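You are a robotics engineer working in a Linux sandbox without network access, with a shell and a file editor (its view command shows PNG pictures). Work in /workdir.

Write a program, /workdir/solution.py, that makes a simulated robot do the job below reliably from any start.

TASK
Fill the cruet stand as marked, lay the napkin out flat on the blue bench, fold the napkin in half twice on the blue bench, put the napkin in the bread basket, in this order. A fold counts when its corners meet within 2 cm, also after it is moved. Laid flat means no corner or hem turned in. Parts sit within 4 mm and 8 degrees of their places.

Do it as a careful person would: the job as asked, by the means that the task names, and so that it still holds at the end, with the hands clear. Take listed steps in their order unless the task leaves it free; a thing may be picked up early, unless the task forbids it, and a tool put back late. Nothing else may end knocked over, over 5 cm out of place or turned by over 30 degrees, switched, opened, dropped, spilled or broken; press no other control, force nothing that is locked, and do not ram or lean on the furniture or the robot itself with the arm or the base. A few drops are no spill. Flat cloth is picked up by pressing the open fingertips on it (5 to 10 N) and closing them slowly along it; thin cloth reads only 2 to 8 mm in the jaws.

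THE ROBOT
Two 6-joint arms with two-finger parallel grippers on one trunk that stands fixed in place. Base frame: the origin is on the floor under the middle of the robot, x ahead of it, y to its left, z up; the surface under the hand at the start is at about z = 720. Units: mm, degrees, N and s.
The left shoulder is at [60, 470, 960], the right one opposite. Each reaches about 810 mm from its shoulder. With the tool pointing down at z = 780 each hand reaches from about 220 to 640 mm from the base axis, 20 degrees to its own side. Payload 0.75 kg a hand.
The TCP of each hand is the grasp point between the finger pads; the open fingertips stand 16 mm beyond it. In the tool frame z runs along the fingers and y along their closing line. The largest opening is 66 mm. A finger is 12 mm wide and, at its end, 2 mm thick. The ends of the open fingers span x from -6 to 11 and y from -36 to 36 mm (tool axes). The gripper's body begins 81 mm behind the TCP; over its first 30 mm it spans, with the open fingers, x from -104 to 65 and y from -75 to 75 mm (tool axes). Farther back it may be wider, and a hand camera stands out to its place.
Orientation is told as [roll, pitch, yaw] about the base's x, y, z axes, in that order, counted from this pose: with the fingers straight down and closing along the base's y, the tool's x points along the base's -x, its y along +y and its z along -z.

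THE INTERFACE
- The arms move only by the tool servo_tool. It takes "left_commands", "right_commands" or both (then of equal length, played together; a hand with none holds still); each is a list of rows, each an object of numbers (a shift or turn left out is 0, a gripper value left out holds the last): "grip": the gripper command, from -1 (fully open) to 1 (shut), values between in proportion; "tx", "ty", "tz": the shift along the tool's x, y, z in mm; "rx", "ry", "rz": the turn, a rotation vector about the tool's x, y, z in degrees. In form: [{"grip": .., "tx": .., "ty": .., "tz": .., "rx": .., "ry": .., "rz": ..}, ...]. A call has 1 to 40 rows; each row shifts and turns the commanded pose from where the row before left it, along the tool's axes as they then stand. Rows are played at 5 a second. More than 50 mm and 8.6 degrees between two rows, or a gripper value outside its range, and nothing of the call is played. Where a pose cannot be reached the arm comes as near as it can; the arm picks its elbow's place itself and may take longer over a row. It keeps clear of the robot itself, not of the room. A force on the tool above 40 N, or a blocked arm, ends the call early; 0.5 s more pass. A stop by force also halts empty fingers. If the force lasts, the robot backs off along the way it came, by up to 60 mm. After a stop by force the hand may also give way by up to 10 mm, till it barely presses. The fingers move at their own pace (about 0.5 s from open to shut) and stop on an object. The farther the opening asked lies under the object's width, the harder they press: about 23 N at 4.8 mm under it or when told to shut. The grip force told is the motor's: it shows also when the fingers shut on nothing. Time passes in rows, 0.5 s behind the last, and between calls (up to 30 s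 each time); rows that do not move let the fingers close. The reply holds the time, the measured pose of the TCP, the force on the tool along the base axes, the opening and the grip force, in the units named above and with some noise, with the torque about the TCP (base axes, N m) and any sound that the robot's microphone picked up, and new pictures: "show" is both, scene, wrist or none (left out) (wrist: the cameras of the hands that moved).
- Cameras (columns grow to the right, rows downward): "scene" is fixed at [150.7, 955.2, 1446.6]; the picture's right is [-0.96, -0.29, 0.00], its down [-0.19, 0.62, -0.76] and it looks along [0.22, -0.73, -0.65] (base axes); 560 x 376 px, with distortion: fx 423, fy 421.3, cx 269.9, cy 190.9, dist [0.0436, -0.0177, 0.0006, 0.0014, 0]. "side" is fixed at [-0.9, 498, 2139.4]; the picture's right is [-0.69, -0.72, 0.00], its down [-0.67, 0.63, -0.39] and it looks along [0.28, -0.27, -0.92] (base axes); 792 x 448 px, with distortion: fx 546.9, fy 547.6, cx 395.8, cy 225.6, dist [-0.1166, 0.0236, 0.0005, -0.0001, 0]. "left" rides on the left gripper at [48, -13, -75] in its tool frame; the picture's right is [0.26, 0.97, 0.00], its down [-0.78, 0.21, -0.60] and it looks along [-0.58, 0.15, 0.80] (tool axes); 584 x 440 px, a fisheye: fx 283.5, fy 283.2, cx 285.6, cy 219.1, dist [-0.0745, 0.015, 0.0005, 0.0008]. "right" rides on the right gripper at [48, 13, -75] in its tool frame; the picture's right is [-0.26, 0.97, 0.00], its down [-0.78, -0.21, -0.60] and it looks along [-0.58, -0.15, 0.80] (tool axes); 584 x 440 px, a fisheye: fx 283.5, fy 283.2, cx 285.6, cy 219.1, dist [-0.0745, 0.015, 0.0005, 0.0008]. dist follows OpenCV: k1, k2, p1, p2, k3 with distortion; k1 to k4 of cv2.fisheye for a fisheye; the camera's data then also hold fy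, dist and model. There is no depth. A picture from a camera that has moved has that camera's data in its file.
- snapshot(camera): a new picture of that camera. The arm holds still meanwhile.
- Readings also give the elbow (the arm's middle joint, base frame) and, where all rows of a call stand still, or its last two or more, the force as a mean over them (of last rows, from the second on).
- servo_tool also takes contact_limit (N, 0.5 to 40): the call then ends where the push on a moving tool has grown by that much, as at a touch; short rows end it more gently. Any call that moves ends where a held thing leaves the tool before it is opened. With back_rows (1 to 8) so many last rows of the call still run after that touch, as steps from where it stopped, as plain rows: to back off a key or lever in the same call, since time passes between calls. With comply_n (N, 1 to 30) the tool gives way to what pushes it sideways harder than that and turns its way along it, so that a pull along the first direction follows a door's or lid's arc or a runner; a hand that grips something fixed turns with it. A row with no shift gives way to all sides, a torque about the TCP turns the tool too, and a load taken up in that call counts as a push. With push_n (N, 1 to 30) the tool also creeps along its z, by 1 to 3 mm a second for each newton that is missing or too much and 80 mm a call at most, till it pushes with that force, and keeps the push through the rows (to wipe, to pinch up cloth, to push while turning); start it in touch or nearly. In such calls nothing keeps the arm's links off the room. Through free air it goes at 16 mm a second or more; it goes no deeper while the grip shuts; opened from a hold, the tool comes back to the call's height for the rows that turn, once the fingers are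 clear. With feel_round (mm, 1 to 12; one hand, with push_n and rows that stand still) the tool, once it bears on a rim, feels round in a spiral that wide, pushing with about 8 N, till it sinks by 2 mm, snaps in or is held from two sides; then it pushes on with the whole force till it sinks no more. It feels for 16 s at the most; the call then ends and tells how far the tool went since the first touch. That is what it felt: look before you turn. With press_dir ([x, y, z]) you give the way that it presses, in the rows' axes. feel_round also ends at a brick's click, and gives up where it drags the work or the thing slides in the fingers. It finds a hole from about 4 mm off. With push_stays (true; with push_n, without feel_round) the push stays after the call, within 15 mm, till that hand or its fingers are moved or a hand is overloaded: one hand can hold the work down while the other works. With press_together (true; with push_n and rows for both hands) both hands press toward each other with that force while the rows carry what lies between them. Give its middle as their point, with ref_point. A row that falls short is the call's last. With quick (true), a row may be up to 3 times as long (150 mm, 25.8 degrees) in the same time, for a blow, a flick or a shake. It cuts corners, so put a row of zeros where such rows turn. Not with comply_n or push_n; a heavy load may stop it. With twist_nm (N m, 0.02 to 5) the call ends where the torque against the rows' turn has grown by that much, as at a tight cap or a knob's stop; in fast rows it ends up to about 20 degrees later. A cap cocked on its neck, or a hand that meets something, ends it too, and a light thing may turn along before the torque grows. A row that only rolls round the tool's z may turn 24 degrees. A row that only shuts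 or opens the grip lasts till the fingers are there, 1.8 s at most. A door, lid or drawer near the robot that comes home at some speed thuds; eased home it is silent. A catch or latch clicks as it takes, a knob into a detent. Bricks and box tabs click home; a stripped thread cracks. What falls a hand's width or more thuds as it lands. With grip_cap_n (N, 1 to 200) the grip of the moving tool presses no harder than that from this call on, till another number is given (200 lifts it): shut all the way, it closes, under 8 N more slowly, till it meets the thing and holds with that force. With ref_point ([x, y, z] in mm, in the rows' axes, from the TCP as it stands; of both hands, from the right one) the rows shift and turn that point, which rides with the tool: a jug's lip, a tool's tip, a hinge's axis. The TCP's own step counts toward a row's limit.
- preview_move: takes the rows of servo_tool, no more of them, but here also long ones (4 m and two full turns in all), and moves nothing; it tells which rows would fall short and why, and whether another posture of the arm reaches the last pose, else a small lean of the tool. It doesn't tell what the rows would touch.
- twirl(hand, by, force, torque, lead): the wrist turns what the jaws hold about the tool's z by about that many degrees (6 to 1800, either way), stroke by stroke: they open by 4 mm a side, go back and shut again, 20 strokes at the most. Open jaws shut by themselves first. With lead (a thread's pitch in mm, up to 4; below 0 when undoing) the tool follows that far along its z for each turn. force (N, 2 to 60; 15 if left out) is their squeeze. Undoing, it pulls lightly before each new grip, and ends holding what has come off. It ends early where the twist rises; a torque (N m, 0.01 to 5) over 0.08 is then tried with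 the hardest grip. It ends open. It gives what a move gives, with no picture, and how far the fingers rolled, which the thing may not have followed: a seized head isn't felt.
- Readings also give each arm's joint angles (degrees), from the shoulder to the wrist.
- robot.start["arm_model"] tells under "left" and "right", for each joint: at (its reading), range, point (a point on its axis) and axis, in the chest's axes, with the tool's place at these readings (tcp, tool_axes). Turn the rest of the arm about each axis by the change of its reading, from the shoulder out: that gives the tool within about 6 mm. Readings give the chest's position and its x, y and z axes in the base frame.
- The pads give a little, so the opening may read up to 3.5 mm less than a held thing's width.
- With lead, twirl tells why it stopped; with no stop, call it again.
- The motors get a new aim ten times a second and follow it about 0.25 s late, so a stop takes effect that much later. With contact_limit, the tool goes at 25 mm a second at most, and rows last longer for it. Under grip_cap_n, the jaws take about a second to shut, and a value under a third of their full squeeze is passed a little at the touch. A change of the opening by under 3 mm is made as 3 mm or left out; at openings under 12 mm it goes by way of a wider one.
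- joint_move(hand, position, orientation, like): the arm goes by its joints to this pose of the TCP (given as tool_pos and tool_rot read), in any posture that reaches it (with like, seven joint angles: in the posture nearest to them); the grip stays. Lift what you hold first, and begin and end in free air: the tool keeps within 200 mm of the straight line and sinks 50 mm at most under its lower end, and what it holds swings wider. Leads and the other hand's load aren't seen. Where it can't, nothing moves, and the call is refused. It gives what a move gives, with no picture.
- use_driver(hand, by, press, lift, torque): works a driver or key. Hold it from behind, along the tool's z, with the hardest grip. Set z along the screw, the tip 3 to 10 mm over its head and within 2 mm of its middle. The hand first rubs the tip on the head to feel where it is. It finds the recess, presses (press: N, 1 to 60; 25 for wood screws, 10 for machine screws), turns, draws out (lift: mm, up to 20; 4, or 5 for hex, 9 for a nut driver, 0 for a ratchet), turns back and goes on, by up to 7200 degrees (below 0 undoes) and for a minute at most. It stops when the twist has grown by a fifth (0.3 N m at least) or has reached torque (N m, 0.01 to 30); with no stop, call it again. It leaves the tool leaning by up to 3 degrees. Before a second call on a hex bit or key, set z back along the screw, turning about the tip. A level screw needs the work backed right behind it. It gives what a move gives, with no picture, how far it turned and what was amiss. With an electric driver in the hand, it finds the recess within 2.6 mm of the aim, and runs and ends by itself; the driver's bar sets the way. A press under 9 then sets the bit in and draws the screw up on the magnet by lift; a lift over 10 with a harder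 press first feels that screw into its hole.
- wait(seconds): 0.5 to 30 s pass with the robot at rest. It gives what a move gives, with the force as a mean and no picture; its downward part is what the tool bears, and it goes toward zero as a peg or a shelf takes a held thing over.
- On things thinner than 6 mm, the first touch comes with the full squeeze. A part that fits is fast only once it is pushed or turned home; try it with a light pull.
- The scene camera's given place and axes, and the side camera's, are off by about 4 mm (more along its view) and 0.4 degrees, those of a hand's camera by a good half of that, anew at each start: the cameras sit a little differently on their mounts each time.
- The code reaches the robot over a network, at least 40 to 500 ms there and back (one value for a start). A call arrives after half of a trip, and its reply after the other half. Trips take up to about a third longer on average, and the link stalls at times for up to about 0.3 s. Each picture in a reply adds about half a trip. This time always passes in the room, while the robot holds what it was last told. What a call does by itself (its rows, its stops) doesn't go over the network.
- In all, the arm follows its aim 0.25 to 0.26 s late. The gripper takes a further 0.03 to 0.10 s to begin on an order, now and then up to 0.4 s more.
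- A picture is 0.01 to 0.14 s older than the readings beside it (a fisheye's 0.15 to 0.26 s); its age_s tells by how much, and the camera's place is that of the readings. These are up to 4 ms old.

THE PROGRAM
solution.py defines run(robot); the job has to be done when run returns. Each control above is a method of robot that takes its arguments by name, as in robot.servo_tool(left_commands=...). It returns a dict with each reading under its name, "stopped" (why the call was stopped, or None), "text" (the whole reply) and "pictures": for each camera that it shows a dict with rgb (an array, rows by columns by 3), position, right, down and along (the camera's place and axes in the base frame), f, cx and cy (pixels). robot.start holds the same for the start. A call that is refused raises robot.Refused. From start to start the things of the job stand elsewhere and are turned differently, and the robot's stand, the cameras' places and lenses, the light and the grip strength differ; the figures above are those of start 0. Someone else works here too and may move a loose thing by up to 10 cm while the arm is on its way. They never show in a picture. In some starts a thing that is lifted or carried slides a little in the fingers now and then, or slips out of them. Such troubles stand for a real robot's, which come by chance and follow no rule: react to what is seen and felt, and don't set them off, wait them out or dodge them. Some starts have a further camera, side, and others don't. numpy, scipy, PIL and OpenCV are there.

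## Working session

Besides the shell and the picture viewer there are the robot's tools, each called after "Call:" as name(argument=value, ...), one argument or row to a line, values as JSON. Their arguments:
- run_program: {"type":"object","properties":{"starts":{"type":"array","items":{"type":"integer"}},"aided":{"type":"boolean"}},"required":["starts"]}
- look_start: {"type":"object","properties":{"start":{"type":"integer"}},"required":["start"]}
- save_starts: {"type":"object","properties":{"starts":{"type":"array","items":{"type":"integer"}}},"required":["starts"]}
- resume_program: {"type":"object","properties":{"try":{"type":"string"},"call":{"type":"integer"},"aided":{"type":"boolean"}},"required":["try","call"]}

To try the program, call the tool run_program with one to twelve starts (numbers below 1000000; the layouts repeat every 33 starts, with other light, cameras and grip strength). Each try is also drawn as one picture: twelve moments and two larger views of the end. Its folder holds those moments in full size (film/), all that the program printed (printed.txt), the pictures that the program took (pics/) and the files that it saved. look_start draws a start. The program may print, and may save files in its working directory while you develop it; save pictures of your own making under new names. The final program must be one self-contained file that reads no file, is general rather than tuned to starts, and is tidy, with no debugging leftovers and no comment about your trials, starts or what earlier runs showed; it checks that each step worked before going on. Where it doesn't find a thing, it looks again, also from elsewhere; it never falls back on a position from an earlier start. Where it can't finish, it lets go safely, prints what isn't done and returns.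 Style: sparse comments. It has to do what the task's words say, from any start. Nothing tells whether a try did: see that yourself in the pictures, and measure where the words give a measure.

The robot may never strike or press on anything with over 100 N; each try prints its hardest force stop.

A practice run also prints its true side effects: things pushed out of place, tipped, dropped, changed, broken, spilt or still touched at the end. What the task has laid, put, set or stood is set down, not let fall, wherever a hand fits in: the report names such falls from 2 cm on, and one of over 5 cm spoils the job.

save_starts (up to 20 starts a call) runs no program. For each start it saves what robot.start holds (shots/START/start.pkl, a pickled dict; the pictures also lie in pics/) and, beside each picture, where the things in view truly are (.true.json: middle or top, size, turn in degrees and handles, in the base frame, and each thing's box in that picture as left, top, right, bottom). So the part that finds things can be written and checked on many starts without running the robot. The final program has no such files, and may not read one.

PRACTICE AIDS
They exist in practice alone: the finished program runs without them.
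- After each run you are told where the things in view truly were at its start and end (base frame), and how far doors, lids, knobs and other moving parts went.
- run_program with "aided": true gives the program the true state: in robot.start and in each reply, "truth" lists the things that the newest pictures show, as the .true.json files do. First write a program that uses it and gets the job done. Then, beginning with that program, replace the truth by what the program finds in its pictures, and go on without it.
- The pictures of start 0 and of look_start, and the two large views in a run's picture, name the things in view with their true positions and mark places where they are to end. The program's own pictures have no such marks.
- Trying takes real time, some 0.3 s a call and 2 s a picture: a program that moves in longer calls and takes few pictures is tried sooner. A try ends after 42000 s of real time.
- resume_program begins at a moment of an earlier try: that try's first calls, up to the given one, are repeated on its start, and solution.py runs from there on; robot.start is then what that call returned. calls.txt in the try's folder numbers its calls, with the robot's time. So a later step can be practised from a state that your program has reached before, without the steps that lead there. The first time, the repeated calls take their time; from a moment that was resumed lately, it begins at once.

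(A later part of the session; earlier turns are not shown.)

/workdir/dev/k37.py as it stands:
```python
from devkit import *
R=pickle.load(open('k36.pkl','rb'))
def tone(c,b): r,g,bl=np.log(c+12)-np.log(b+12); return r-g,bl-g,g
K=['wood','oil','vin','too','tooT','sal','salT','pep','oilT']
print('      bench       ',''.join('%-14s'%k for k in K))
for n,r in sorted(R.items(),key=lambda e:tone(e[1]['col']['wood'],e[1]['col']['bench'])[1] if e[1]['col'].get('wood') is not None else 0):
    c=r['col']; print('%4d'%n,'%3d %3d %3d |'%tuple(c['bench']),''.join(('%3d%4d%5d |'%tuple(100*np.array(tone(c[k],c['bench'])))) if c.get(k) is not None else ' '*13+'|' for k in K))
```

```bash
cd /workdir/dev; python3 k37.py; cat parts/55_fill.py
```

```text
      bench        wood          oil           vin           too           tooT          sal           salT          pep           oilT          
  66  78  99 128 |  47 -75   52 |             | 95 -13  -89 |-13   0   -6 | 57 -67  -13 |             |             |             |             |
1014  89 103 115 |  38 -57   31 | 24-125    9 |             |-27  21  -31 | 56 -48  -59 | 21 -23   36 | 22 -22  -11 |  2 -11  -98 | 42 -53   35 |
  28  99 116 131 |  36 -56   21 |             |             |             | 33 -10  -83 |             | 21 -20  -10 |             |             |
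1005 101 127 152 |  39 -56   17 | 22-136  -16 | 96  10 -150 |             |             | 20 -20   25 | 22 -16    0 | -2   2  -89 | 40 -52   25 |
  26 112 141 166 |  39 -54   18 |             |             |             |             | 18 -14   10 | 24 -14 -130 |  1   2 -119 | 38 -48   31 |
  10 111 140 163 |  39 -54   25 |             | 56   4  -89 |             |             | 20 -17   23 | 20 -15   -5 |  8  -3 -125 |             |
   7 110 138 158 |  35 -53   22 | 19 -62   -2 | 60   9 -108 |             |             |             |             |             | 40 -51   13 |
1017 108 136 161 |  38 -52    9 | 19 -52   -7 |             | -4  11  -25 | 45 -22  -98 | 19 -18    9 | 20 -15   53 | -1   0  -94 | 40 -53   20 |
  20 122 145 160 |  34 -52   16 | 21 -47  -27 |             | -7  21  -46 | 43 -37  -79 | 21 -18   26 | 30 -26    9 |  7  -1 -122 | 36 -55   25 |
  31 112 136 156 |  33 -52   20 |             | 83  12 -131 | -8   8  -32 | 42 -31  -83 | 21 -20   22 | 14 -10   21 |  3   1  -88 |             |
  33 117 141 162 |  33 -52   18 | 19 -89  -19 | 76  10 -121 |-24  23  -42 | 52 -47  -79 |             |             |             | 34 -49   21 |
1019 109 130 143 |  34 -52   22 | 19 -94  -11 |             |-24  23  -49 | 44 -24  -85 |             |             | 15 -15  -14 |             |
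   8 132 154 173 |  32 -52   18 | 10 -44  -16 | 28   3  -66 |-27  26  -61 | 49 -38  -82 | 18 -18   21 | 18 -17   -3 |             |             |
  38 112 139 157 |  36 -52   14 | 24-129   -9 |             |             |             |             |             |  6   1 -127 | 38 -51   19 |
1001 115 149 178 |  37 -51   18 |             |             |-22  28  -66 | 42 -26  -81 |             |             |  0   0 -105 | 40 -52   24 |
  30 119 145 169 |  35 -51   27 | 13 -89   -6 |             |             |             |             | 23 -18   -2 | -2   4  -58 | 40 -52   19 |
1012 110 137 158 |  36 -51   17 | 23-111   -9 | 40   9  -85 |             |             | 22 -20   23 | 21 -13   11 |  3   0 -113 | 36 -42   27 |
  39 100 123 144 |  38 -51   19 | 20 -76    1 |             | -1  11  -34 | 36  -4  -85 | 23 -21   25 | 21 -13   36 |             | 41 -55   20 |
  36 121 159 191 |  40 -51   19 |             | 94  17 -140 |-30  27  -60 | 44 -31  -49 |             | 23 -16   -5 | -5   0  -97 |             |
1009 121 147 176 |  35 -51   20 | 19 -65   -1 | 53  13 -103 |             |             | 21 -19   27 | 24 -19   15 |  2   1  -82 | 37 -50   23 |
  27  98 122 135 |  34 -51   23 | 22 -69   -5 |             |-17   5  -38 | 49 -43  -85 |             | 18 -10   49 | -3   0 -107 | 41 -54    8 |
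  18 119 139 156 |  32 -51   22 |             | 65   8 -100 |             | 45 -25  -81 | 17 -16    7 | 21 -17  -24 |             | 37 -47   14 |
  25 101 131 163 |  37 -51   29 | 20 -64   -3 |             |             |             | 21 -16   10 | 25 -19  -15 |             | 43 -56   21 |
  19 108 132 149 |  35 -51   16 | 21 -77  -10 | 68  12 -124 |             |             | 21 -18   26 | 24 -19   -7 |  2  -5 -104 | 38 -53   14 |
1018 109 145 179 |  38 -50   18 |             |             |             | 37   2 -117 | 21 -16   21 | 23 -18  -33 |             |             |
   9 103 124 143 |  33 -50   23 | 15 -74  -14 |             |             | 50 -42  -74 |             | 21 -17    2 | -1   3  -67 | 37 -54   23 |
1016 137 162 184 |  30 -50   19 | 19 -54  -29 | 55   9  -89 |-24  29  -69 | 56 -65  -92 |             |             |  4  -5 -104 | 26 -28   23 |
  34 116 142 167 |  34 -50   25 | 17 -43    0 |             |-24  21  -52 | 53 -40  -95 |             |             |             | 39 -55   25 |
  24 117 133 149 |  32 -49   34 | 24-114   15 |             |-20  23  -32 | 45 -49  -46 | 21 -19   36 | 17 -14    4 |  3  -7  -84 | 34 -51   37 |
1011 119 139 150 |  33 -49   24 |             | 49   4  -71 |-19  20  -32 | 46 -35  -57 | 20 -17   17 | 18 -14   -6 |  8  -7  -89 |             |
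1002 111 140 168 |  37 -49   18 |             | 70  13 -106 |  8  -2  -22 | 17  13  -61 |             |             |             | 30 -31   14 |
  15 137 169 196 |  34 -49    8 | 20-124   -1 | 88  13 -129 |-25  25  -55 | 33 -19  -55 | 19 -16   21 | 21 -17   12 |  2   0  -98 | 33 -43   16 |
  22 118 141 154 |  34 -48   15 | 22-108   -2 | 39   6  -73 |             |             | 20 -18   20 | 24 -22  -27 |  3  -6 -114 | 33 -46   27 |
  29 120 152 182 |  36 -48   18 | 20 -72  -16 |             |-24  22  -42 | 52 -42  -83 |             |             |             |             |
   2 147 173 199 |  32 -47    6 | 19 -78   -4 | 68  10  -93 |-18  24  -51 | 51 -58  -74 |             |             |             | 30 -45   19 |
  11 118 152 187 |  34 -47   25 |             |             |-15  19  -56 | 52 -50  -90 |             |             |  0   3  -98 | 37 -50   23 |
  17 130 156 178 |  34 -47   20 | 20 -85  -10 | 72  11 -121 |-26  24  -50 | 45 -34  -76 |             |             |             | 40 -51    7 |
1015 115 141 169 |  36 -47    7 | 19 -88   -5 | 31   8  -61 |-17  21  -47 | 43 -32  -75 | 20 -17   13 | 17 -11   -3 |             | 37 -47   18 |
  35 125 149 171 |  32 -46   12 | 19 -75   -6 | 70   7 -105 |-21  25  -54 | 51 -55  -59 |             |             |             | 33 -49   18 |
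  12 126 157 181 |  33 -46   17 | 15 -53  -42 | 67   8 -101 |-11  16  -67 | 35  -9  -80 | 21 -18   19 | 21 -17   15 | -2   3  -63 | 33 -41   21 |
  21 106 130 157 |  34 -46   23 |             | 30   5  -49 |-10  16  -26 | 47 -26  -71 | 19 -14    0 | 21 -16   -3 |  3   1 -105 |             |
  32 147 178 209 |  28 -46   19 | 21-113  -13 | 71  13 -111 |-18  17  -26 | 46 -38  -72 | 44 -17  -50 | 15 -12   24 | -1   5 -103 | 30 -44   19 |
   3 139 174 203 |  31 -45   16 |             | 85  13 -129 |-27  19  -50 | 43 -36  -64 |             | 19 -15   -2 |  0   2  -91 |             |
   0 137 174 211 |  33 -45   13 | 17 -85  -19 | 84  15 -120 |-32  26  -48 | 40 -26  -55 | 20 -18   24 | 21 -16    8 |  2   1  -79 |             |
  14 157 180 199 |  26 -44   13 |             | 64   9 -104 |-26  24  -53 | 45 -39  -76 | 16 -16   18 | 13 -10   16 |  2   2  -72 |             |
1013 121 142 166 |  34 -44   15 |             |             |-11  28 -147 | 29 -15  -48 |             | 22 -16   20 |  1   5  -78 | 38 -51   22 |
  37 139 171 202 |  32 -43    0 | 16 -54  -13 |             |-24  25  -57 | 36 -13  -73 | 16 -13   21 | 21 -16   10 |             | 25 -35   24 |
1010 119 142 155 |  29 -42   23 | 15 -41  -42 |             |  2   9  -25 | 53 -47  -73 | 20 -17   21 | 21 -14    7 |  8  -2  -99 | 32 -48   20 |
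   6 126 161 192 |  32 -42   14 | 14 -48   -2 | 53   7  -82 | 10  10  -36 | 43  -9  -84 | 20 -17   27 | 21 -16   14 |  4   2  -52 | 35 -50   21 |
1006 118 146 167 |  32 -42   20 |             |             |             | 43  -8 -102 | 20 -14   20 | 19 -11  -21 |             |             |
1008 142 179 208 |  28 -40   18 | 18 -90   -9 | 48   9  -80 |             | 35 -14  -77 | 17 -14    1 | 20 -17  -10 | 13 -10  -92 | 30 -41   14 |
  16 142 180 213 |  29 -39   24 | 18 -43    0 |             |-26  25  -54 | 41 -10 -118 |             |             |             | 36 -47   15 |
   4 146 178 206 |  32 -39    7 | 15 -74  -20 |             |-29  24  -70 | 22  -6  -78 | 19 -15   23 | 15 -12   19 |  1   0  -47 | 28 -45   23 |
  23 154 177 200 |  27 -37   18 |             |             |-27  16 -125 | 32  -6  -87 |             | 16 -13   29 |  0   3  -66 | 21 -39   26 |
1004 100 126 143 |  27 -35 -133 |             |             |             |             |             |             |             |             |
   1 116 142 162 |              |             | 52   5  -77 |             | 38  -8  -87 | 21 -20   22 | 27 -24  -49 | -2   2  -86 | 38 -57   28 |
   5 132 161 186 |              |             | -1   0   -5 |             |             |             |             |             |             |
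  13 156 184 209 |              | 17 -61   -2 |             |-16   3  -32 | 44 -31  -81 |             | 19 -14  -18 | 18 -11  -94 | 34 -49    5 |
1003 108 138 156 |              | 21 -65   -1 |             |             | 51 -37 -118 | 23 -18    0 | 22 -17    2 | 17   3  -96 | 38 -53   24 |
1007 106 131 154 |              | 22 -78  -10 |             |             | 43  -9 -122 | 20 -18   21 | 22 -19   17 |             | 44 -58    9 |


# ---------------------------------------------------------------- filling the stand

PITCHES = (-20, -30, -10, -5, 0, -40, 10, -50, 20)
NEUTRAL = np.array([420, 400, 960, 0, 0, 0.0])


class Filler:
    def __init__(self, rig, survey, mover):
        self.rig, self.survey, self.mover, self.room, self.arm = rig, survey, mover, survey.room, rig.left
        self.held = self.foot = self.axis = self.bands = None  # the cruet in the hand, and how it sits there
        self.tried, self.relayed, self.doubted, self.regripped, self.failed, self.righted = [], [], [], [], [], []

    def search(self, views):
        room = self.room
        for shift in (None, 80, 0, 160):
            if shift is not None:
                views = [self.survey.find_stand()] + self.survey.sweep(shift) + self.survey.sweep(-60)
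            for cruet in CRUETS:
                if cruet not in room.feet() and views:
                    self.locate(cruet, views, (170, room.stand[1] - 470), (800, room.stand[1] + 470), shift is not None)
            if len(room.feet()) == len(CRUETS):
                return

    def locate(self, cruet, views, low, high, may_lie=True):
        room = self.room
        room.forget(cruet)
        foot, upright = spot(cruet, views, room, low, high), 0
        if foot is not None:
            room.loose[cruet], upright = foot, pose_scores(cruet, cruet.body, views, foot, UP)
        if may_lie:
            foot, axis, score = spot_lying(cruet, views, room, low, high)
            print("locate", cruet.name, len(views), "upright %.2f lying %.2f" % (upright, score), foot, round(heading(axis)))  # dev
            if score > max(0.35, upright):
                room.loose[cruet], room.lying[cruet] = foot, axis

    def load(self, pose):
        axes = tool_axes(pose[3:])
        return np.vstack(self.held.rings(pose[:3] + axes @ self.foot, axes @ self.axis))

    def clear(self, poses, width, margin):
        return all(in_reach(self.arm, pose, 2) and self.room.clearance(self.arm, pose, width) > margin
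                   and (not self.held or self.room.gap(self.load(pose)).min() > margin) for pose in poses)

    def glide(self, goal, width=None, speed=170):
        """Up, across and down, as low as the things on the way allow."""
        arm = self.arm
        for level in range(int(max(arm.goal[2], goal[2])), 1040, 20) or [max(arm.goal[2], goal[2])]:
            ends = [within_reach(arm, raised(pose, max(0, level - pose[2])), 3) for pose in (arm.goal, goal)]
            steps = int(max(norm(ends[1][:3] - ends[0][:3]) / 25, norm(ends[1][3:] - ends[0][3:]) / 10)) + 2
            if self.clear(np.linspace(*ends, steps), max(arm.width, width or 0), 16):
                break
        self.go(ends[:1], 120)
        self.go([ends[1], goal], speed, width)

    def go(self, route, speed, width=None, **options):
        stopped = self.rig.move({self.arm: route}, speed, width and {self.arm: grip_for(width)}, **options)
        if self.held and self.arm.width < 2 * self.held.radius - 8:
            self.held = None
            for cruet in CRUETS:
                self.room.forget(cruet)
            raise Mishap("a cruet slipped out of the hand")
        if stopped:
            raise Mishap("the left arm was stopped on its way: " + stopped)

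    def best_turn(self, pose, pivot, width, rises, without=(), enough=7):
        """The pose turned about the upright so that it has the most room, and that room."""
        arm, best = self.arm, (-99, pose)
        radial = heading(pose[:2] - arm.shoulder[:2])
        for yaw in sorted(range(-160, 161, 10), key=abs):
            turned = np.r_[(pose[:3] - pivot) @ about_z(radial + yaw - pose[5]).T + pivot, pose[3:5], radial + yaw]
            if best[0] < enough and in_reach(arm, [turned, raised(turned, 70)], 5):
                room = 99
                for rise in rises:
                    if room > best[0]:
                        room = min(room, self.room.clearance(arm, raised(turned, rise), width, without))
                best = max(best, (room, turned), key=lambda entry: entry[0])
        return best

    def grasp_at(self, cruet, foot, pitch):
        return self.best_turn(np.r_[foot + (cruet.wall - 1) * UP, 0, pitch, 0], foot, opening(cruet), (0, 25, 55))

    def release_at(self, cruet, pose, foot):
        return self.best_turn(pose, foot, 2 * cruet.radius + 8, (2, 25, 55), (cruet,), 7 + 6 * self.failed.count(cruet))

    def plan(self, cruet, target):
        """The grasp that leaves the most room both where the cruet stands and at the target, and that room."""
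        best = (-99, None)
        for pitch in np.roll(PITCHES, -self.failed.count(cruet)):
            room, grasp = self.grasp_at(cruet, self.room.loose[cruet], pitch) if best[0] < 6 else (-99, None)
            if room > best[0]:
                pose = np.r_[target + (cruet.wall - 1) * UP, 0, pitch, 0]
                room = min(room, self.release_at(cruet, pose, target)[0])
                best = max(best, (room, grasp), key=lambda entry: entry[0])
        return best

    def look_at(self, foot, yaw):
        for distance, slant in itertools.product(range(250, 451, 25), (26, 34, 42, 50)):
            pose = viewpoint(self.arm, foot + 30 * UP, yaw, slant, distance)
            if in_reach(self.arm, pose, 6) and self.clear([pose], 66, 25):
                self.glide(pose, 66, 220)
                return self.rig.look(self.arm)
        return self.survey.see(self.arm, self.survey.overview(self.arm, foot))

    def check(self, cruet, yaw):
        """Looks at a cruet and its neighbours from near by; returns the picture if they are where they were thought."""
        room = self.room
        known, same = room.loose[cruet], True
        for turned in (35, -35):
            view = self.look_at(known, yaw + turned)
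            found = confirm(cruet, view, room, known)
            if found is not None:
                break
        print("check", cruet.name, None if found is None else found - known)
        for other, foot in list(room.loose.items()):
            near = other is not cruet and other not in room.lying and norm(foot - known) < 200
< truncated lines 179-237 >
...ft(self.bands, bands(self.held, view, position + axes @ self.foot, axes @ self.axis))
        print("slide", shift, round(agreement, 2))
        if agreement > 0.4 and abs(shift) <= 5:
            self.foot = self.foot - shift * self.axis * (abs(shift) > 1)
            return False
        self.regripped.append(self.held)
        return self.regripped.count(self.held) <= 2

    def let_go(self, width, rise):
        self.held = None
        self.rig.set_grip({self.arm: grip_for(width)}, 4)
        self.go([within_reach(self.arm, raised(self.arm.goal, rise), 2)], 70)

    def over(self, foot, pose):
        """The pose, shifted so that the held cruet's foot is at a place."""
        return np.r_[foot - tool_axes(pose[3:]) @ self.foot, pose[3:]]

    def aim(self, view):
        """Where the hand's camera sees the middle of the well, or None."""
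        self.debug("aim", view)
        hidden = self.room.hidden(view, 4)
        for rings in self.load(self.arm.pose()).reshape(-1, 24, 3):
            paint_hull(hidden, view, rings + 2.5 * unit(rings - rings.mean(0)))
        sighting = Sighting(view, self.room.stand, hidden, (12, 8, 5, 3, 2, 2))
        print("aim", sighting.count, round(sighting.share, 2))
        if not sighting.sure(30):
            return None
        ray = view.axes @ sighting.axes.T @ (self.held.well - sighting.position)
        depth = STAND_TOP - view.position[2]
        print("   well", view.position + ray - on_stand(self.room.stand, self.held.well))
        return view.position + ray * np.clip(ray[2], depth - 2.5, depth + 2.5) / ray[2]

    def sink(self, goal):
        """Lowers the held cruet; returns whether it got there without bearing on anything."""
        self.go([goal], 25, pressing=True)
        print("down", self.arm.pose() - goal)
        return self.arm.pose()[2] < goal[2] + 2.5

    def insert(self):
        """Lowers the held cruet into its well; returns whether it got to the bottom."""
        rig, arm, cruet = self.rig, self.arm, self.held
        seat = self.room.seat(cruet)
        room, pose = self.release_at(cruet, self.over(seat, arm.goal), seat)
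        print("place", round(room, 1), pose)
        if room < -1:
            return False
        self.glide(raised(pose, 42), speed=150)
        rig.settle([arm], 1.5, 2)
        view = rig.look(arm)
        well = None if self.has_slid(view) else self.aim(view)
        for nudge in ([0, 0], [-2, 0], [2, 0]) if well is not None else ():
            self.go([self.over(well + 5 * UP, pose)], 50)
            for _ in range(2):
                rig.settle([arm], 0.6, 4)
                seen = self.aim(rig.look(arm))
                well = well if seen is None else seen
                mouth = well + about_z(pose[5])[:, :2] @ nudge
                print("off", (arm.pose() - self.over(mouth, pose))[:3])
                if norm((arm.pose() - self.over(mouth, pose))[:2]) < 0.8:
                    break
                self.go([self.over(mouth + 5 * UP, pose)], 50)
            goal = self.over(mouth - 6 * UP, pose)
            if self.sink(goal) and self.sink(raised(goal, 7 - STAND_TOP + WELL_FLOOR)):
                self.let_go(2 * cruet.radius + 9, cruet.height - cruet.wall + 30)
                return True
        self.go([raised(arm.goal, pose[2] + 48 - arm.goal[2])], 50)
        return False

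    def free_spot(self):
        """A place on the bench with room all round, in easy reach."""
        feet = at_height(Grid((300, 100), (560, 640), 20).points, BENCH_Z).reshape(-1, 3)
        feet = feet[feet[:, 1] > self.room.basket[1] + 490]
        feet = feet[feet[:, 1] < self.room.basket[1] + 760]
        costs = 0.15 * np.abs(norm(feet - self.arm.shoulder) - 480) - np.minimum(self.room.gap(feet + 10 * UP), 120)
        return feet[np.argmin(costs)]

    def lower(self, pose):
        """Lowers the held cruet till it bears on the bench, and lets go."""
        cruet = self.held
        self.rig.settle([self.arm], 1.5, 2)
        for height in range(24, -17, -5):
            self.go([raised(pose, height)], 30, pressing=True)
            if self.arm.pose()[2] > pose[2] + height + 4.5:
                break
        print("set down at", height)
        self.let_go(opening(cruet), cruet.height - cruet.wall + 30)

    def set_down(self):
        cruet, foot = self.held, self.free_spot()
        pose = self.release_at(cruet, self.over(foot, self.arm.goal), foot)[1]
        self.glide(raised(pose, 30), speed=150)
        self.lower(pose)
        self.room.loose[cruet] = foot

    def swing(self, goal, width=None):
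        """Up, across by the joints, and down: the way for a hand that leans far over."""
        arm, best = self.arm, (-99, None)
        for rise in range(0, 241, 40):
            level = min(arm.goal[2], goal[2]) + rise
            ends = [within_reach(arm, raised(pose, max(0, level - pose[2])), 4) for pose in (arm.goal, goal)]
            first, last = (arm.posture(pose)[0] for pose in ends)
            poses = [arm.pose(q) for q in np.linspace(first, last, int(norm(last - first) / 4) + 2)]
            gaps = [self.room.clearance(arm, pose, 66) for pose in poses[::2]]
            gaps += [tip_of(pose)[2] - BENCH_Z for pose in poses]
            for points in map(self.load, poses if self.held else ()):
                gaps += [self.room.gap(points).min(), points[:, 2].min() - BENCH_Z]
            best = max(best, (min(gaps), poses), key=lambda entry: entry[0])
            if best[0] > 18:
                break
        print("swing", rise, round(best[0]), len(best[1]))  # dev
        self.go(best[1][:1], 120)
        self.go(best[1][1:] + [goal], 200, width)

    def across(self, cruet, foot, axis, lean):
        """The grasps across a lying cruet, leaning toward its cap, with the room they have."""
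        middle = at_height(foot + (cruet.wall - 8) * axis, BENCH_Z + max(cruet.radius, 23))
        radial = heading(middle - self.arm.shoulder)
        for sign in (1, -1):
            pose = np.r_[middle, 0, sign * lean, radial + wrap(heading(sign * axis) - radial)]
            poses = [raised(pose, rise) for rise in (0, 25, 55)]
            if in_reach(self.arm, poses, 4):
                yield min(self.room.clearance(self.arm, pose, opening(cruet)) for pose in poses), pose

    def plan_lift(self, cruet):
        """A grasp and a release that stand a lying cruet up, or else lay it where that can be done."""
        room, place, plans = self.room, self.free_spot(), []
        radial = heading(place - self.arm.shoulder)
        for lean in (45, 40, 35, 20, 0, -20, -35):
            for space, grasp in self.across(cruet, room.loose[cruet], room.lying[cruet], lean):
                if lean > 30:
                    pose = np.r_[place + (cruet.wall - 8) * UP, 0, grasp[4] - 90 * np.sign(grasp[4]), 0]
                    releases = [self.release_at(cruet, pose, place)]
                else:
                    axes = at_height(toward(radial + np.array([100, -100])).T, 0)
                    facing = np.sign(toward(grasp[5]) @ room.lying[cruet][:2])
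                    releases = [entry for axis in axes for entry in self.across(cruet, place - 40 * axis, axis, lean)
                                if np.sign(toward(entry[1][5]) @ axis[:2]) == facing]
                plans += [(min(space, spare, 5) - 3 * (lean < 30), grasp, release, lean > 30)
                          for spare, release in releases]
        return max(plans, key=lambda plan: plan[0], default=(-99,))

    def roll(self, cruet):
        """Rolls a lying cruet toward the open bench, with the shut fingertips behind it or else on its top."""
        arm, room, radius, axis = self.arm, self.room, cruet.radius, self.room.lying[cruet]
        middle = room.loose[cruet] + cruet.wall / 2 * axis
        worth = lambda point: min(room.gap(point, (cruet,)), 50) - 0.15 * abs(norm(point - arm.shoulder) - 500)
        way = max(np.cross(UP, axis), np.cross(axis, UP), key=lambda way: worth(middle + 50 * way))
        radial = heading(middle - arm.shoulder)
        yaw = radial + wrap(2 * (heading(axis) - radial)) / 2
        for on_top, lean, flip in itertools.product((False, True), (0, 12, -12, 24, -24, 36, -36), (0, 180)):
            behind = radius / 2 if on_top else (radius + 11) / toward(lean)[0]
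            tip = middle - behind * way + on_top * (radius - 7) * UP
            turned = radial + wrap(yaw + flip - radial)
            pose = tipped(tip, turn(lean * np.cross(UP, way)) @ tool_axes([0, 0, turned]), turned)
            end = pose + np.r_[(radius + 14 if on_top else 65) * way, 0, 0, 0]
            route = [raised(pose, 55), pose, end, raised(end, 55)]
            if in_reach(arm, route, 4) and min(room.clearance(arm, pose, 2, (cruet,)) for pose in route) > 2:
                print("roll", cruet.name, on_top, lean, way)  # dev
                self.swing(route[0], 2)
                self.go([raised(pose, 30)], 70)
                self.rig.settle([arm], 1.5, 3)
                self.go(route[1:3], 25, pressing=True)
                self.go(route[3:], 70)
                room.loose[cruet] = room.loose[cruet] + (15 if on_top else 55) * way
                self.swing(NEUTRAL)
                return

    def stand_up(self, cruet):
        rig, arm, room = self.rig, self.arm, self.room
        self.righted.append(cruet)
        middle = at_height(room.loose[cruet] + cruet.height / 2 * room.lying[cruet], BENCH_Z)
        views = [self.look_at(middle, heading(middle - arm.shoulder) + turned) for turned in (55, -55)]
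        self.locate(cruet, views, middle[:2] - 90, middle[:2] + 90)
        if cruet not in room.lying:
            return
        space, *plan = self.plan_lift(cruet)
        print("lift", cruet.name, round(space, 1), plan)  # dev
        if space < -2:
            self.roll(cruet)
            return
        grasp, release, upright = plan
        self.swing(raised(grasp, 55), opening(cruet))
        self.go([raised(grasp, 25)], 70)
        rig.settle([arm], 1.5, 3)
        self.go([grasp], 40)
        rig.settle([arm], 1.5, 3)
        rig.set_grip({arm: 1}, 5)
        print("width", arm.width, arm.pose() - grasp)  # dev
        position, axes = arm.frame()
        axis, foot = room.lying[cruet], room.forget(cruet)
        if -5 < arm.width - 2 * cruet.radius < 2:
            self.held, self.foot, self.axis = cruet, axes.T @ (foot - position) * [1, 0, 1], axes.T @ axis
            self.go([raised(grasp, 40)], 50)
            self.swing(raised(release, 30))
            self.lower(release)
            axes = tool_axes(release[3:])
            room.loose[cruet] = at_height(release[:3] + axes @ self.foot, BENCH_Z + cruet.radius * (not upright))
            if not upright:
                room.lying[cruet] = unit(at_height(axes @ self.axis, 0))
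        else:
            self.let_go(66, 60)
        self.swing(NEUTRAL)

    def make_way(self):
        """Draws the stand out from under the robot's deck, where that leaves the hand no room."""
        lack = max(min(270 + 10 * self.failed.count(cruet), 300) - self.room.seat(cruet)[0]
                   for cruet in CRUETS if cruet not in self.room.seated)
        step = self.mover.free_step(np.array([max(lack, 0), 0]))
        if step[0] > 8:
            self.mover.slide_stand(step)

    def next_move(self):
        """The cruet to take next, its grasp, and whether it can go straight to its well."""
        room, plans = self.room, []
        for cruet in sorted(CRUETS, key=lambda cruet: self.tried.count(cruet) // 3):
            if cruet in room.loose and cruet not in room.lying and self.tried.count(cruet) < 9:
                space, grasp = self.plan(cruet, room.seat(cruet))
                print("plan", cruet.name, round(space, 1), grasp)
                if space > 3.5:
                    return cruet, grasp, True
                spare, other = self.plan(cruet, self.free_spot())
                if spare > 3.5 and norm(room.loose[cruet] - self.free_spot()) > 60 and cruet not in self.relayed:
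                    return cruet, other, False
                plans += [(space, cruet, grasp)] if space > -1 else []
        return (*max(plans, key=lambda plan: plan[0])[1:], True) if plans else (None, None, False)

    def recover(self):
        """Frees the hand after a move that went wrong."""
        if self.held:
            self.go([within_reach(self.arm, raised(self.arm.goal, 30), 2)], 50)
            self.set_down()
        else:
            self.let_go(min(66, self.arm.width + 40), 40)

    def move_cruet(self, cruet, grasp, direct):
        self.tried.append(cruet)
        if self.pick(cruet, grasp):
            if direct and self.insert():
                self.room.seated.append(cruet)
            else:
                (self.failed if direct else self.relayed).append(cruet)
                self.set_down()
                self.survey.find_stand()

    def inspect(self):
        """Strikes off the cruets whose wells are seen to be empty."""
        view, room = self.survey.find_stand(), self.room
        for cruet in CRUETS:
            shoulder = view.project(room.seat(cruet) + (cruet.wall - 10) * UP + 0.75 * cruet.radius * circle(24))
            wood = np.minimum(likeness(view, WOOD), 1 - likeness(view, cruet.lit))
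            print("inspect", cruet.name, sample(wood, shoulder).mean().round(2))  # dev
            if sample(wood, shoulder).mean() > 0.65:
                room.seated.remove(cruet)

    def fill(self, views):
        room, searches = self.room, 0
        self.search(views)
        for _ in range(45):
            try:
                if len(room.feet()) < len(CRUETS):
                    self.search([])
                self.make_way()
                fallen = min(room.lying, key=self.righted.count, default=None)
                cruet, *plan = [None] if fallen and self.righted.count(fallen) < 2 else self.next_move()
                if cruet:
                    self.move_cruet(cruet, *plan)
                elif fallen and self.righted.count(fallen) < 10:
                    self.stand_up(fallen)
                elif searches < 3:
                    room.doubtful, searches = {cruet: room.forget(cruet) for cruet in list(room.loose)}, searches + 1
                else:
                    break
                if len(room.seated) == len(CRUETS):
                    self.inspect()
            except Mishap as mishap:
                print("mishap", mishap)
                self.recover()
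            if len(room.seated) == len(CRUETS):
                return
        raise Unfinished("not in the cruet stand: " + ", ".join(c.name for c in CRUETS if c not in room.seated))


def opening(cruet):
    return min(66, 2 * cruet.radius + 18)


def shows(view, room, cruet):
    """Whether nothing known hides the cruet in this picture."""
    pixels = view.project(np.vstack(cruet.rings(room.loose[cruet], more=8)))
    return sample(room.hidden(view, but=cruet), pixels, 1).max() == 0
```

```bash
cd /workdir/dev; sed -n 1,253p parts/20_stand.py | grep -n "class \|def \|self\.[a-z_]* *=" ; grep -n "class View" -A42 parts/10_base.py; grep -n "def look" -A14 parts/10_base.py
```

```text
5:def finger_outline(width, sign):
12:def paint_hull(mask, view, points):
17:def blind(view, margin=6):
35:def edge_normals(view, points, tangents, outward, pose=None):
43:def nearest_edges(image, pixels, normals, reach, strength):
54:def smooth(view, sigma=0.7):
58:def circle(count):
75:def stand_edges():
92:def on_stand(stand, points):
97:def stand_pattern(yaw, step):
108:def stand_guesses(view, around=None, hidden=None):
134:class Sighting:
137:    def __init__(self, view, stand, hidden=None, reaches=(8, 6, 4, 3, 2, 2)):
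138:        self.view = view
147:        self.count = self.share = 0
149:        def pose(x):
160:            def misfit(x):
167:        self.count = int(close.sum())
168:        self.share = min(((close & (in_well[good] == kind)).sum() + 6) / ((shown & (in_well == kind)).sum() + 6)
170:        self.position, self.axes = pose(fit)
172:        self.whiten = np.linalg.inv(np.linalg.cholesky(spread + np.diag([0.3] * 3 + [0.06] * 3) ** 2))
174:    def sure(self, count=55):
177:    def stand(self):
183:    def misfit(self, errors, stand):
190:def sight_stand(view, around=None, hidden=None):
200:class Calibration:
205:    def __init__(self, arms):
206:        self.arms, self.sightings, self.places = arms, [], []
209:    def stand(self):
212:    def add(self, sighting):
222:            self.sightings = [entry for entry in self.sightings if entry[1] < len(self.places)]
229:    def forget(self, arm):
230:        self.sightings = [entry for entry in self.sightings if entry[0].view.arm is not arm]
233:    def solve(self):
253:        self.places = list(state[30:].reshape(-1, 3))
90:class View:
91-    """A picture with its camera's pose; a hand's picture follows that arm's calibration."""
92-
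93-    def __init__(self, picture, arm=None):
94-        self.rgb = np.asarray(picture["rgb"])
95-        self.focal = np.array([picture["f"], picture.get("fy", picture["f"])], float)
96-        self.middle = np.array([picture["cx"], picture["cy"]], float)
97-        self.dist = np.array(picture.get("dist", np.zeros(5)), float)
98-        self.fisheye = picture.get("model") == "fisheye"
99-        axes = np.array([picture["right"], picture["down"], picture["along"]], float).T
100-        self.told = np.array(picture["position"], float), Rotation.from_matrix(axes).as_matrix()
101-        self.arm = arm
102-        self.position, self.axes = self.told
103-        if arm:
104-            self.joints, self.width = arm.joints.copy(), arm.width
105-            self.told_tool = arm.forward(self.joints)
106-            self.update()
107-
108-    def pose_with(self, errors):
109-        p0, r0 = self.told_tool
110-        p1, r1 = self.arm.frame(self.joints, errors)
111-        return (p1 + r1 @ (r0.T @ (self.told[0] - p0) + errors[6:9]),
112-                r1 @ turn(errors[9:12]) @ r0.T @ self.told[1])
113-
114-    def update(self):
115-        if self.arm:
116-            self.position, self.axes = self.pose_with(self.arm.errors)
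117-            self.tool = self.arm.frame(self.joints)
118-        return self
119-
120-    def project(self, points, pose=None):
121-        position, axes = pose or (self.position, self.axes)
122-        local = (np.asarray(points, float) - position) @ axes
123-        xy, z, k = local[..., :2], local[..., 2:], self.dist
124-        if self.fisheye:
125-            radius = norm(xy)[..., None] + 1e-9
126-            angle = np.minimum(np.arctan2(radius, z), 1.6)
127-            s = angle ** 2
128-            flat = xy / radius * angle * (1 + s * (k[0] + s * (k[1] + s * (k[2] + s * k[3]))))
129-        else:
130-            xy = np.clip(xy / np.maximum(z, 1), -1.6, 1.6)
131-            s = np.sum(xy ** 2, -1, keepdims=True)
132-            flat = (xy * (1 + s * (k[0] + s * (k[1] + s * k[4])))
393:    def look(self, camera):
394-        arm = camera if isinstance(camera, Arm) else None
395-        if arm and not self.rested:
396-            self.wait(0.5)
397-        name = arm.name if arm else camera
398-        return View(self.robot.snapshot(camera=name)["pictures"][name], arm)
```

```bash
cd /workdir/dev; cp -r parts parts_149; grep -n "class Arm" -A22 parts/10_base.py; grep -n "likeness(\|tones(" parts/*.py | cut -c1-170; sed -n 205,232p parts/20_stand.py; grep -n "def sample" -A10 parts/*.py
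```

```text
185:class Arm:
186-    """Poses are true ones, as [x, y, z, roll, pitch, yaw] with the yaw not wrapped."""
187-
188-    def __init__(self, start, name):
189-        self.name, self.side = name, 1 if name == "left" else -1
190-        model, used = start["arm_model"][name], [0, 1, 3, 4, 5, 6]
191-        points = np.array(model["point"])[used] + start["chest position"]
192-        self.shoulder = points[1]
193-        self.upper, self.fore = norm(points[2] - points[1]), norm(points[4] - points[2])
194-        self.hand = norm(np.array(model["tcp"]) + start["chest position"] - points[4])
195-        self.crank = np.degrees(np.arccos(self.fore / self.upper))
196-        self.limits = np.array(model["range"])[used]
197-        self.errors = np.zeros(15)  # joint zeros, the camera's shift and turn on its mount, the shoulder's shift
198-        self.grip = -1.0
199-        self.read(start)
200-        self.command = self.joints - self.lag(self.joints)[0]
201-        self.goal = self.pose()
202-
203-    def read(self, reply):
204-        self.force = np.array(reply[self.name + "_force"], float)
205-        self.width = reply[self.name + "_grip_width"]
206-        told = np.array(reply[self.name + "_joint angles"], float)[[0, 1, 3, 4, 5, 6]]
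207-        fine = self.inverse(np.array(reply[self.name + "_tool_pos"]),
parts/40_things.py:47:def tones(view):
parts/40_things.py:58:def likeness(view, colour):
parts/40_things.py:60:    values = tones(view).astype(np.float32)
parts/40_things.py:75:        own, cap = sample(likeness(view, cruet.body), pixels[:7]), sample(likeness(view, cruet.top), pixels[7:])
parts/40_things.py:158:        own, tone = sample(likeness(view, colour), pixels[:24]), sample(tones(view).astype(np.float32), pixels)
parts/40_things.py:161:        capped = np.mean(capped * (0.5 + 0.5 * sample(likeness(view, cruet.top[:2] + ((-3, 3),)), pixels[24:28])), 0)
parts/40_things.py:214:        total, count = total + shown * sample(likeness(view, colour), pixels), count + shown
parts/55_fill.py:425:            wood = np.minimum(likeness(view, WOOD), 1 - likeness(view, cruet.lit))
    def __init__(self, arms):
        self.arms, self.sightings, self.places = arms, [], []

    @property
    def stand(self):
        return self.places[-1] if self.places else None

    def add(self, sighting):
        """Returns whether the stand turned out to have been moved."""
        known = sum(old.view.arm is sighting.view.arm for old, _ in self.sightings)
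        seen = sighting.stand()
        limits = (6, 2.5) if known >= 5 else (30, 6) if known >= 2 else (90, 15)
        same = [norm(seen[:2] - place[:2]) < limits[0] and abs(wrap(seen[2] - place[2])) < limits[1]
                for place in self.places]
        moved = not any(same[-1:])
        if moved and len(same) > 1 and same[-2]:
            self.places.pop()
            self.sightings = [entry for entry in self.sightings if entry[1] < len(self.places)]
        elif moved:
            self.places.append(seen)
        self.sightings.append((sighting, len(self.places) - 1))
        self.solve()
        return moved

    def forget(self, arm):
        self.sightings = [entry for entry in self.sightings if entry[0].view.arm is not arm]
        self.solve()

parts/10_base.py:151:def sample(image, pixels, border=0):
parts/10_base.py-152-    grid = np.asarray(pixels, np.float32)
parts/10_base.py-153-    shape = grid.shape[:-1]
parts/10_base.py-154-    count = int(np.prod(shape))
parts/10_base.py-155-    flat = np.zeros((-(-count // 1024) * 1024, 2), np.float32)
parts/10_base.py-156-    flat[:count] = grid.reshape(-1, 2)
parts/10_base.py-157-    values = cv2.remap(image, flat.reshape(-1, 1024, 2), None, cv2.INTER_LINEAR, borderValue=(border,) * 4)
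parts/10_base.py-158-    return values.reshape((-1,) + image.shape[2:])[:count].reshape(shape + image.shape[2:])
parts/10_base.py-159-
parts/10_base.py-160-
parts/10_base.py-161-def disc(radius):
```

```bash
cd /workdir/dev; sed -n 1,300p parts/70_cloth.py
```

```text
# ---------------------------------------------------------------- handling the napkin

BITE = 45.0
INSET = 15.5
HANG = 285.0
HEM = 15.0
BACK, DRAG = 16.0, 24.0
FLIP_SPIN = 45.0
RIDGE, RIDGE_FORCE = 38.0, 10
CURL = 9.0  # a tip that stands up more than this gets tucked in by the first fold
DRIFT = 4.0  # how far the fingertips creep toward the robot as they are pressed down


class Hold:
    """A pinch at a point; its fingers close along a heading, which leads into the cloth."""

    def __init__(self, arm, point, inward, yaw, pitch, width=BITE):
        self.arm, self.point, self.inward = arm, np.asarray(point, float), inward
        self.yaw, self.pitch, self.width = yaw, pitch, width
        self.spin, self.last_pitch = 0, pitch
        self.shut = self.point + width / 2 * toward(inward)

    def pose(self, xy, height=0, spin=0, pitch=None):
        yaw = self.yaw + spin
        axes = tool_axes([0, self.pitch if pitch is None else pitch, yaw])
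        return tipped(at_height(xy, TOUCH_Z + height), axes, yaw)

    def carried(self, xy, height, spin=0, pitch=None):
        return leaned(self.arm, self.pose(xy, height, spin, pitch))


class Hands:
    def __init__(self, rig, survey):
        self.rig, self.survey, self.room = rig, survey, survey.room
        self.width, self.chance = BITE, np.random.default_rng(0)

    def look(self, target):
        arms = self.rig.arms
        self.rig.travel({arm: [within_reach(arm, raised(arm.goal, max(0, 930 - arm.goal[2])), 3),
                               self.survey.overview(arm, target)] for arm in arms}, 220, {arm: -1 for arm in arms})
        return [self.rig.look(arm) for arm in arms]

    def see(self, tag="look"):
        for target in ([430.0, 0], [400.0, -150], [400.0, 150]):
            napkin = Napkin(self.look(np.array(target)), self.room)
            if napkin.area > 0.08 * SIDE ** 2:
                self.debug(tag, napkin)
                return napkin
        raise Unfinished("the napkin was not found")

    def stereo_poses(self, arm, point):
        radial = heading(point - arm.shoulder[:2])
        aside = np.r_[85 * toward(radial + 90), 0, 0, 0, 0]
        for distance, slant in itertools.product(range(200, 400, 25), (5, 15, -5, 25, 35)):
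            pose = viewpoint(arm, at_height(point, BENCH_Z), radial, slant, distance)
            if all(in_reach(arm, pose + way * aside, 6) and self.room.clearance(arm, pose + way * aside, 66) > 20
                   for way in (-1, 0, 1)):
                return pose - aside, pose + aside
        raise Mishap("the napkin could not be seen from near")

    def see_near(self, arm, point, z=BENCH_Z + 3):
        first, second = self.stereo_poses(arm, point)
        view = self.survey.see(arm, first)
        self.rig.travel({arm: [second]}, 220)
        near = Napkin([view, self.rig.look(arm)], self.room, z)
        self.debug("near", None, (near.views, point))
        if not near.area:
            raise Mishap("the napkin's corner was not found")
        return near

    def inspect(self, napkin, index, signs, z=BENCH_Z + 4):
        """Looks from near at a corner of the folded napkin; returns it, and how far the top layer stands back."""
        corner, after, _, before = np.roll(napkin.upright, -index, 0)
        axes = unit(np.array([after, before]) - corner)
        self.debug("args", None, (corner, axes, signs, z))
        return self.see_near(self.rig.right, corner + 14 * axes.sum(0), z).layers(corner, axes, signs)

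    def curled_tip(self, napkin, last, most):
        """A tip of the open napkin that is more curled than that, if there is one."""
        for arm in self.rig.arms:
            own = sorted(napkin.tips, key=lambda tip: -arm.side * tip[0][1])[:2]
            for tip, inward, _ in sorted(own, key=lambda tip: -sum(norm(tip[0] - point) for point in last)):
                curl = self.see_near(arm, tip + 20 * inward).curl(tip, inward)
                print("curl", tip, round(curl, 1))
                if curl > most:
                    return tip
            self.survey.park(arm)
        return None

    def level_pitches(self, arm, xy, yaw, width):
        """The tilts at which both fingertips can be set on a point, the least first."""
        for pitch in sorted(range(-48, 49, 6), key=abs):
            pose = tipped(at_height(xy, TOUCH_Z), tool_axes([0, pitch, yaw]), yaw)
            if in_reach(arm, pose, 4) and self.room.clearance(arm, pose, width) > 5:
                yield pitch

    def laying_pitch(self, hold, xy, width):
        return next(self.level_pitches(hold.arm, xy, hold.yaw + hold.spin, width), None)

    def holds(self, arm, point, inward, width=BITE, leeway=(0,), tilts=1):
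        """Possible pinches at a point, with their costs, the cheapest first."""
        radial, found = heading(point - arm.shoulder[:2]), []
        for off, flip in itertools.product(leeway, (0, 180)):
            yaw = radial + wrap(inward + off - 90 + flip - radial)
            for pitch in itertools.islice(self.level_pitches(arm, point, yaw, width), tilts):
                cost = abs(off) + 0.7 * abs(pitch) + 0.1 * abs(yaw - radial)
                found.append((cost, Hold(arm, point, inward + off, yaw, pitch, width)))
        return sorted(found, key=lambda entry: entry[0])

    def pairs(self, options):
        """Pinches for both hands that leave each other room."""
        for pair in sorted(itertools.product(*options), key=lambda pair: pair[0][0] + pair[1][0]):
            holds = [hold for _, hold in pair]
            if between_hands(self.rig.arms, [hold.pose(hold.point) for hold in holds], holds[0].width) > 30:
                yield holds

    def touch_down(self, poses, force=7):
        """Lowers the fingertips till both bear on what is under them; returns the goals that keep them so."""
        pushes = {arm: arm.give(-(force[arm] if isinstance(force, dict) else force) * UP) for arm in poses}
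        goals = {arm: pose + pushes[arm] for arm, pose in poses.items()}
        for _ in range(6):
            self.rig.move({arm: [goal] for arm, goal in goals.items()}, 40, pressing=True)
            done = True
            for arm, pose in poses.items():
                now = arm.pose()
                held, roll = now[2] - goals[arm][2], pose[3] - now[3]
                if held < -0.6 * pushes[arm][2]:
                    goals[arm][2], done = now[2] + pushes[arm][2], False
                if abs(roll) > 0.2:
                    goals[arm][3], done = goals[arm][3] + roll, False
            if done:
                break
        return goals

    def work_jaws(self, goals, inward, width, draw=0):
        """Shuts or opens the jaws on the bench; the finger that lies toward inward stands still, or draws back."""
        travel = max(abs(width - arm.width) for arm in goals)
        done = np.r_[np.linspace(0, 1, int(travel / 4.5) + 2)[1:], 1, 1]
        paths, grips = {}, {}
        for arm, goal in goals.items():
            closing = tool_axes(goal[3:])[:, 1]
            shift = closing * (closing[:2] @ inward[arm]) * ((arm.width - width) / 2 - draw)
            paths[arm] = goal + done[:, None] * np.r_[shift, 0, 0, 0]
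            grips[arm] = arm.grip + done * (grip_for(width) - arm.grip)
        self.rig.play(paths, grips, pressing=True)

    def unload(self, arms):
        self.rig.play({arm: [raised(arm.pose(), rise) for rise in (-2, 1, 1, 1, 3)] for arm in arms}, pressing=True)

    def lift_off(self, arms):
        self.unload(arms)
        self.rig.travel({arm: [within_reach(arm, raised(arm.pose(), 70), 3)] for arm in arms})

    def approach(self, poses, width):
        rig = self.rig
        rig.travel({arm: [within_reach(arm, raised(pose, 180) + [0, 40 * arm.side, 0, 0, 0, 0], 4), raised(pose, 60)]
                    for arm, pose in poses.items()}, 220, {arm: grip_for(width) for arm in poses})
        rig.travel({arm: [raised(pose, 12)] for arm, pose in poses.items()}, 90)

    def bite(self, poses, inward, width, force=7):
        """Presses the open fingertips on the cloth and gathers it between them."""
        self.rig.settle(list(poses), 1.5, 3)
        goals = self.touch_down(poses, force)
        self.work_jaws(goals, inward, width)
        self.unload(poses)

    def pinch(self, poses, inward, width, force=7):
        self.approach(poses, width)
        self.debug("hover")
        self.bite(poses, inward, 0, force)
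        print("pinch", [(arm.width, tip_of(arm.pose()).round(1)) for arm in poses])

    def fits(self, holds, route, width=4):
        arms = [hold.arm for hold in holds]
        return all(all(in_reach(arm, pose, 3) and self.room.clearance(arm, pose, width) > 4
                       for arm, pose in zip(arms, poses))
                   and (len(arms) == 1 or between_hands(arms, poses, width) > 22) for poses in route)

    def carry(self, holds, route, speed=150, **options):
        stopped = self.rig.move({hold.arm: poses for hold, poses in zip(holds, zip(*route))}, speed, **options)
        if stopped or min(hold.arm.width for hold in holds) < 0.6:
            print("lost", stopped, [hold.arm.width for hold in holds])
            raise Mishap("the napkin could not be carried")

    def put_down(self):
        """Lowers whatever cloth is still held to the bench and lets go."""
        rig = self.rig
        holding = [arm for arm in rig.arms if arm.grip > 0 and arm.width > 0.6]
        for arm in rig.arms:
            if arm not in holding:
                self.survey.go(arm, self.survey.parking(arm), 66)
        routes = {}
        for arm in holding:
            tip = tip_of(arm.pose())
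            xy = tip[:2] if len(holding) == 2 else np.array([400, 110 * arm.side])
            routes[arm] = [leaning(arm, at_height(np.maximum(xy, (290, -999)), z), arm.goal[5])
                           for z in (tip[2], TOUCH_Z + 25)]
        if routes:
            rig.move(routes, 120)
            rig.set_grip({arm: grip_for(40) for arm in holding})
            rig.travel({arm: [within_reach(arm, raised(arm.pose(), 70), 3)] for arm in holding})

    def bar(self, holds, middle, span, height, across=90, share=1):
        """Poses for both hands with their fingertips on a level line, by that share turned for laying."""
        return [hold.carried(np.asarray(middle) + hold.arm.side * span / 2 * toward(across), height, share * hold.spin,
                             hold.pitch + share * (hold.last_pitch - hold.pitch)) for hold in holds]

    def lay_route(self, holds, span, way, flip):
        """From hanging to lying; it drags the hem a little where it first touches."""
        bar = lambda x, height: self.bar(holds, [x, 0], span, height)
        lasts = range(int(min(590, self.room.ledge[0] - 75)), 500, -15) if way > 0 else range(285, 340, 10)
        for last in lasts:
            pitches = [self.laying_pitch(hold, [last, hold.arm.side * span / 2], 25) for hold in holds]
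            if None in pitches:
                continue
            for hold, pitch in zip(holds, pitches):
                hold.last_pitch = pitch
            for first in range(215, 260, 15) if way > 0 else range(int(min(660, self.room.ledge[0] - 25)), 540, -15):
                route = [bar(first, HANG + 15), bar(first + way * 70, HANG - 28),
                         bar(last - way * (DRAG + 10 * flip), 30)]
                if self.fits(holds, route):
                    return route
        return None

    def land(self, holds, poses, way=0):
        """Sets the pinched tips down moving backward, so that they trail outward, and unrolls the pinch."""
        rig = self.rig
        inward = {hold.arm: toward(hold.inward + hold.spin) for hold in holds}
        back = lambda hold, pose, by, height: hold.pose(tip_of(pose)[:2] + by * inward[hold.arm], height, hold.spin,
                                                        hold.last_pitch)
        rig.settle(list(inward), 3, 2)
        self.carry(holds, [[back(hold, pose, by, height) for hold, pose in zip(holds, poses)]
                           for by, height in ((2, 18), (BACK, 3))], 40, pressing=True)
        goals = self.touch_down({hold.arm: back(hold, pose, BACK, 0) for hold, pose in zip(holds, poses)}, 4)
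        self.debug("landed")
        self.work_jaws(goals, inward, min(holds[0].width + 4, 66), BACK)
        if way:
            rig.move({arm: [arm.goal + [way * (DRAG + 3), 0, 0, 0, 0, 0]] for arm in inward}, 50, pressing=True)
        self.lift_off(inward)

    def take(self, holds):
        floor = lambda point: (BASKET_FLOOR - BENCH_Z) * self.room.in_basket(point)
        self.pinch({hold.arm: hold.pose(hold.point, floor(hold.point)) for hold in holds},
                   {hold.arm: toward(hold.inward) for hold in holds}, holds[0].width)

    def corner_holds(self, arm, corner, count=6):
        point = corner.tip + (INSET + self.width / 2) * toward(corner.inward)
        return self.holds(arm, point, corner.inward, self.width, (0, 15, -15, 30, -30, 45, -45))[:count]

    def plan_spread(self, corners, body, flip):
        arms = self.rig.arms
        way = 1 if wrap(heading(body - corners[1].tip) - heading(corners[0].tip - corners[1].tip)) > 0 else -1
        for holds in itertools.islice(self.pairs(list(map(self.corner_holds, arms, corners))), 8):
            for hold, corner in zip(holds, corners):
                hold.spin = wrap(90 + 90 * way + hold.arm.side * way * (FLIP_SPIN if flip else 45) - corner.inward)
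            if not self.lay_route(holds, 250, -way if flip else way, flip):
                continue
            line, middle = holds[0].shut - holds[1].shut, (holds[0].shut + holds[1].shut) / 2
            route = [self.bar(holds, middle + f * ([420, 0] - middle), norm(line) - 6 * f, 60 + 280 * f,
                              heading(line) + f * wrap(90 - heading(line)), f) for f in np.linspace(0, 1, 5)]
            if self.fits(holds, route):
                return holds, route, -way if flip else way, flip
        return None

    def stretch(self, holds, span):
        arms = self.rig.arms
        for want in np.arange(span + 6, 345, 12):
            self.carry(holds, [self.bar(holds, [420, 0], want, 340)], 60, pressing=True)
            span = norm(tip_of(arms[0].pose()) - tip_of(arms[1].pose()))
            if want - span > 5:
                break
        print("span", span.round(), [arm.width for arm in arms])
        return span - 2

    def spread(self, holds, route, way, flip):
        """Lifts the napkin by two tips, draws it taut between them and lays it out."""
        self.take(holds)
        self.carry(holds, route[:1], 90)
        self.carry(holds, route[1:])
        span = self.stretch(holds, norm(holds[0].shut - holds[1].shut))
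        lay = self.lay_route(holds, span, way, flip)
        if lay is None:
            raise Mishap("the napkin could not be carried")
        self.carry(holds, [[raised(pose, 30) for pose in lay[0]], lay[0]])
        self.rig.settle(self.rig.arms, 4, 2)
        self.debug("start")
        self.carry(holds, lay[1:], 120)
        self.debug("laid")
        self.land(holds, lay[-1], 0 if flip else way)

    def plan_trail(self, corner, twist):
        options = [entry for arm in self.rig.arms for entry in self.corner_holds(arm, corner)]
        for _, hold in sorted(options, key=lambda entry: entry[0]):
            side = hold.arm.side
            first = np.array([290.0, -150 * side])
            for last in np.array([[570, 220], [570, 180], [570, 140], [520, 140]]) * [1, side]:
                hold.spin = wrap(heading(first - last) - hold.inward + twist)
                hold.last_pitch = self.laying_pitch(hold, last, 50)
```

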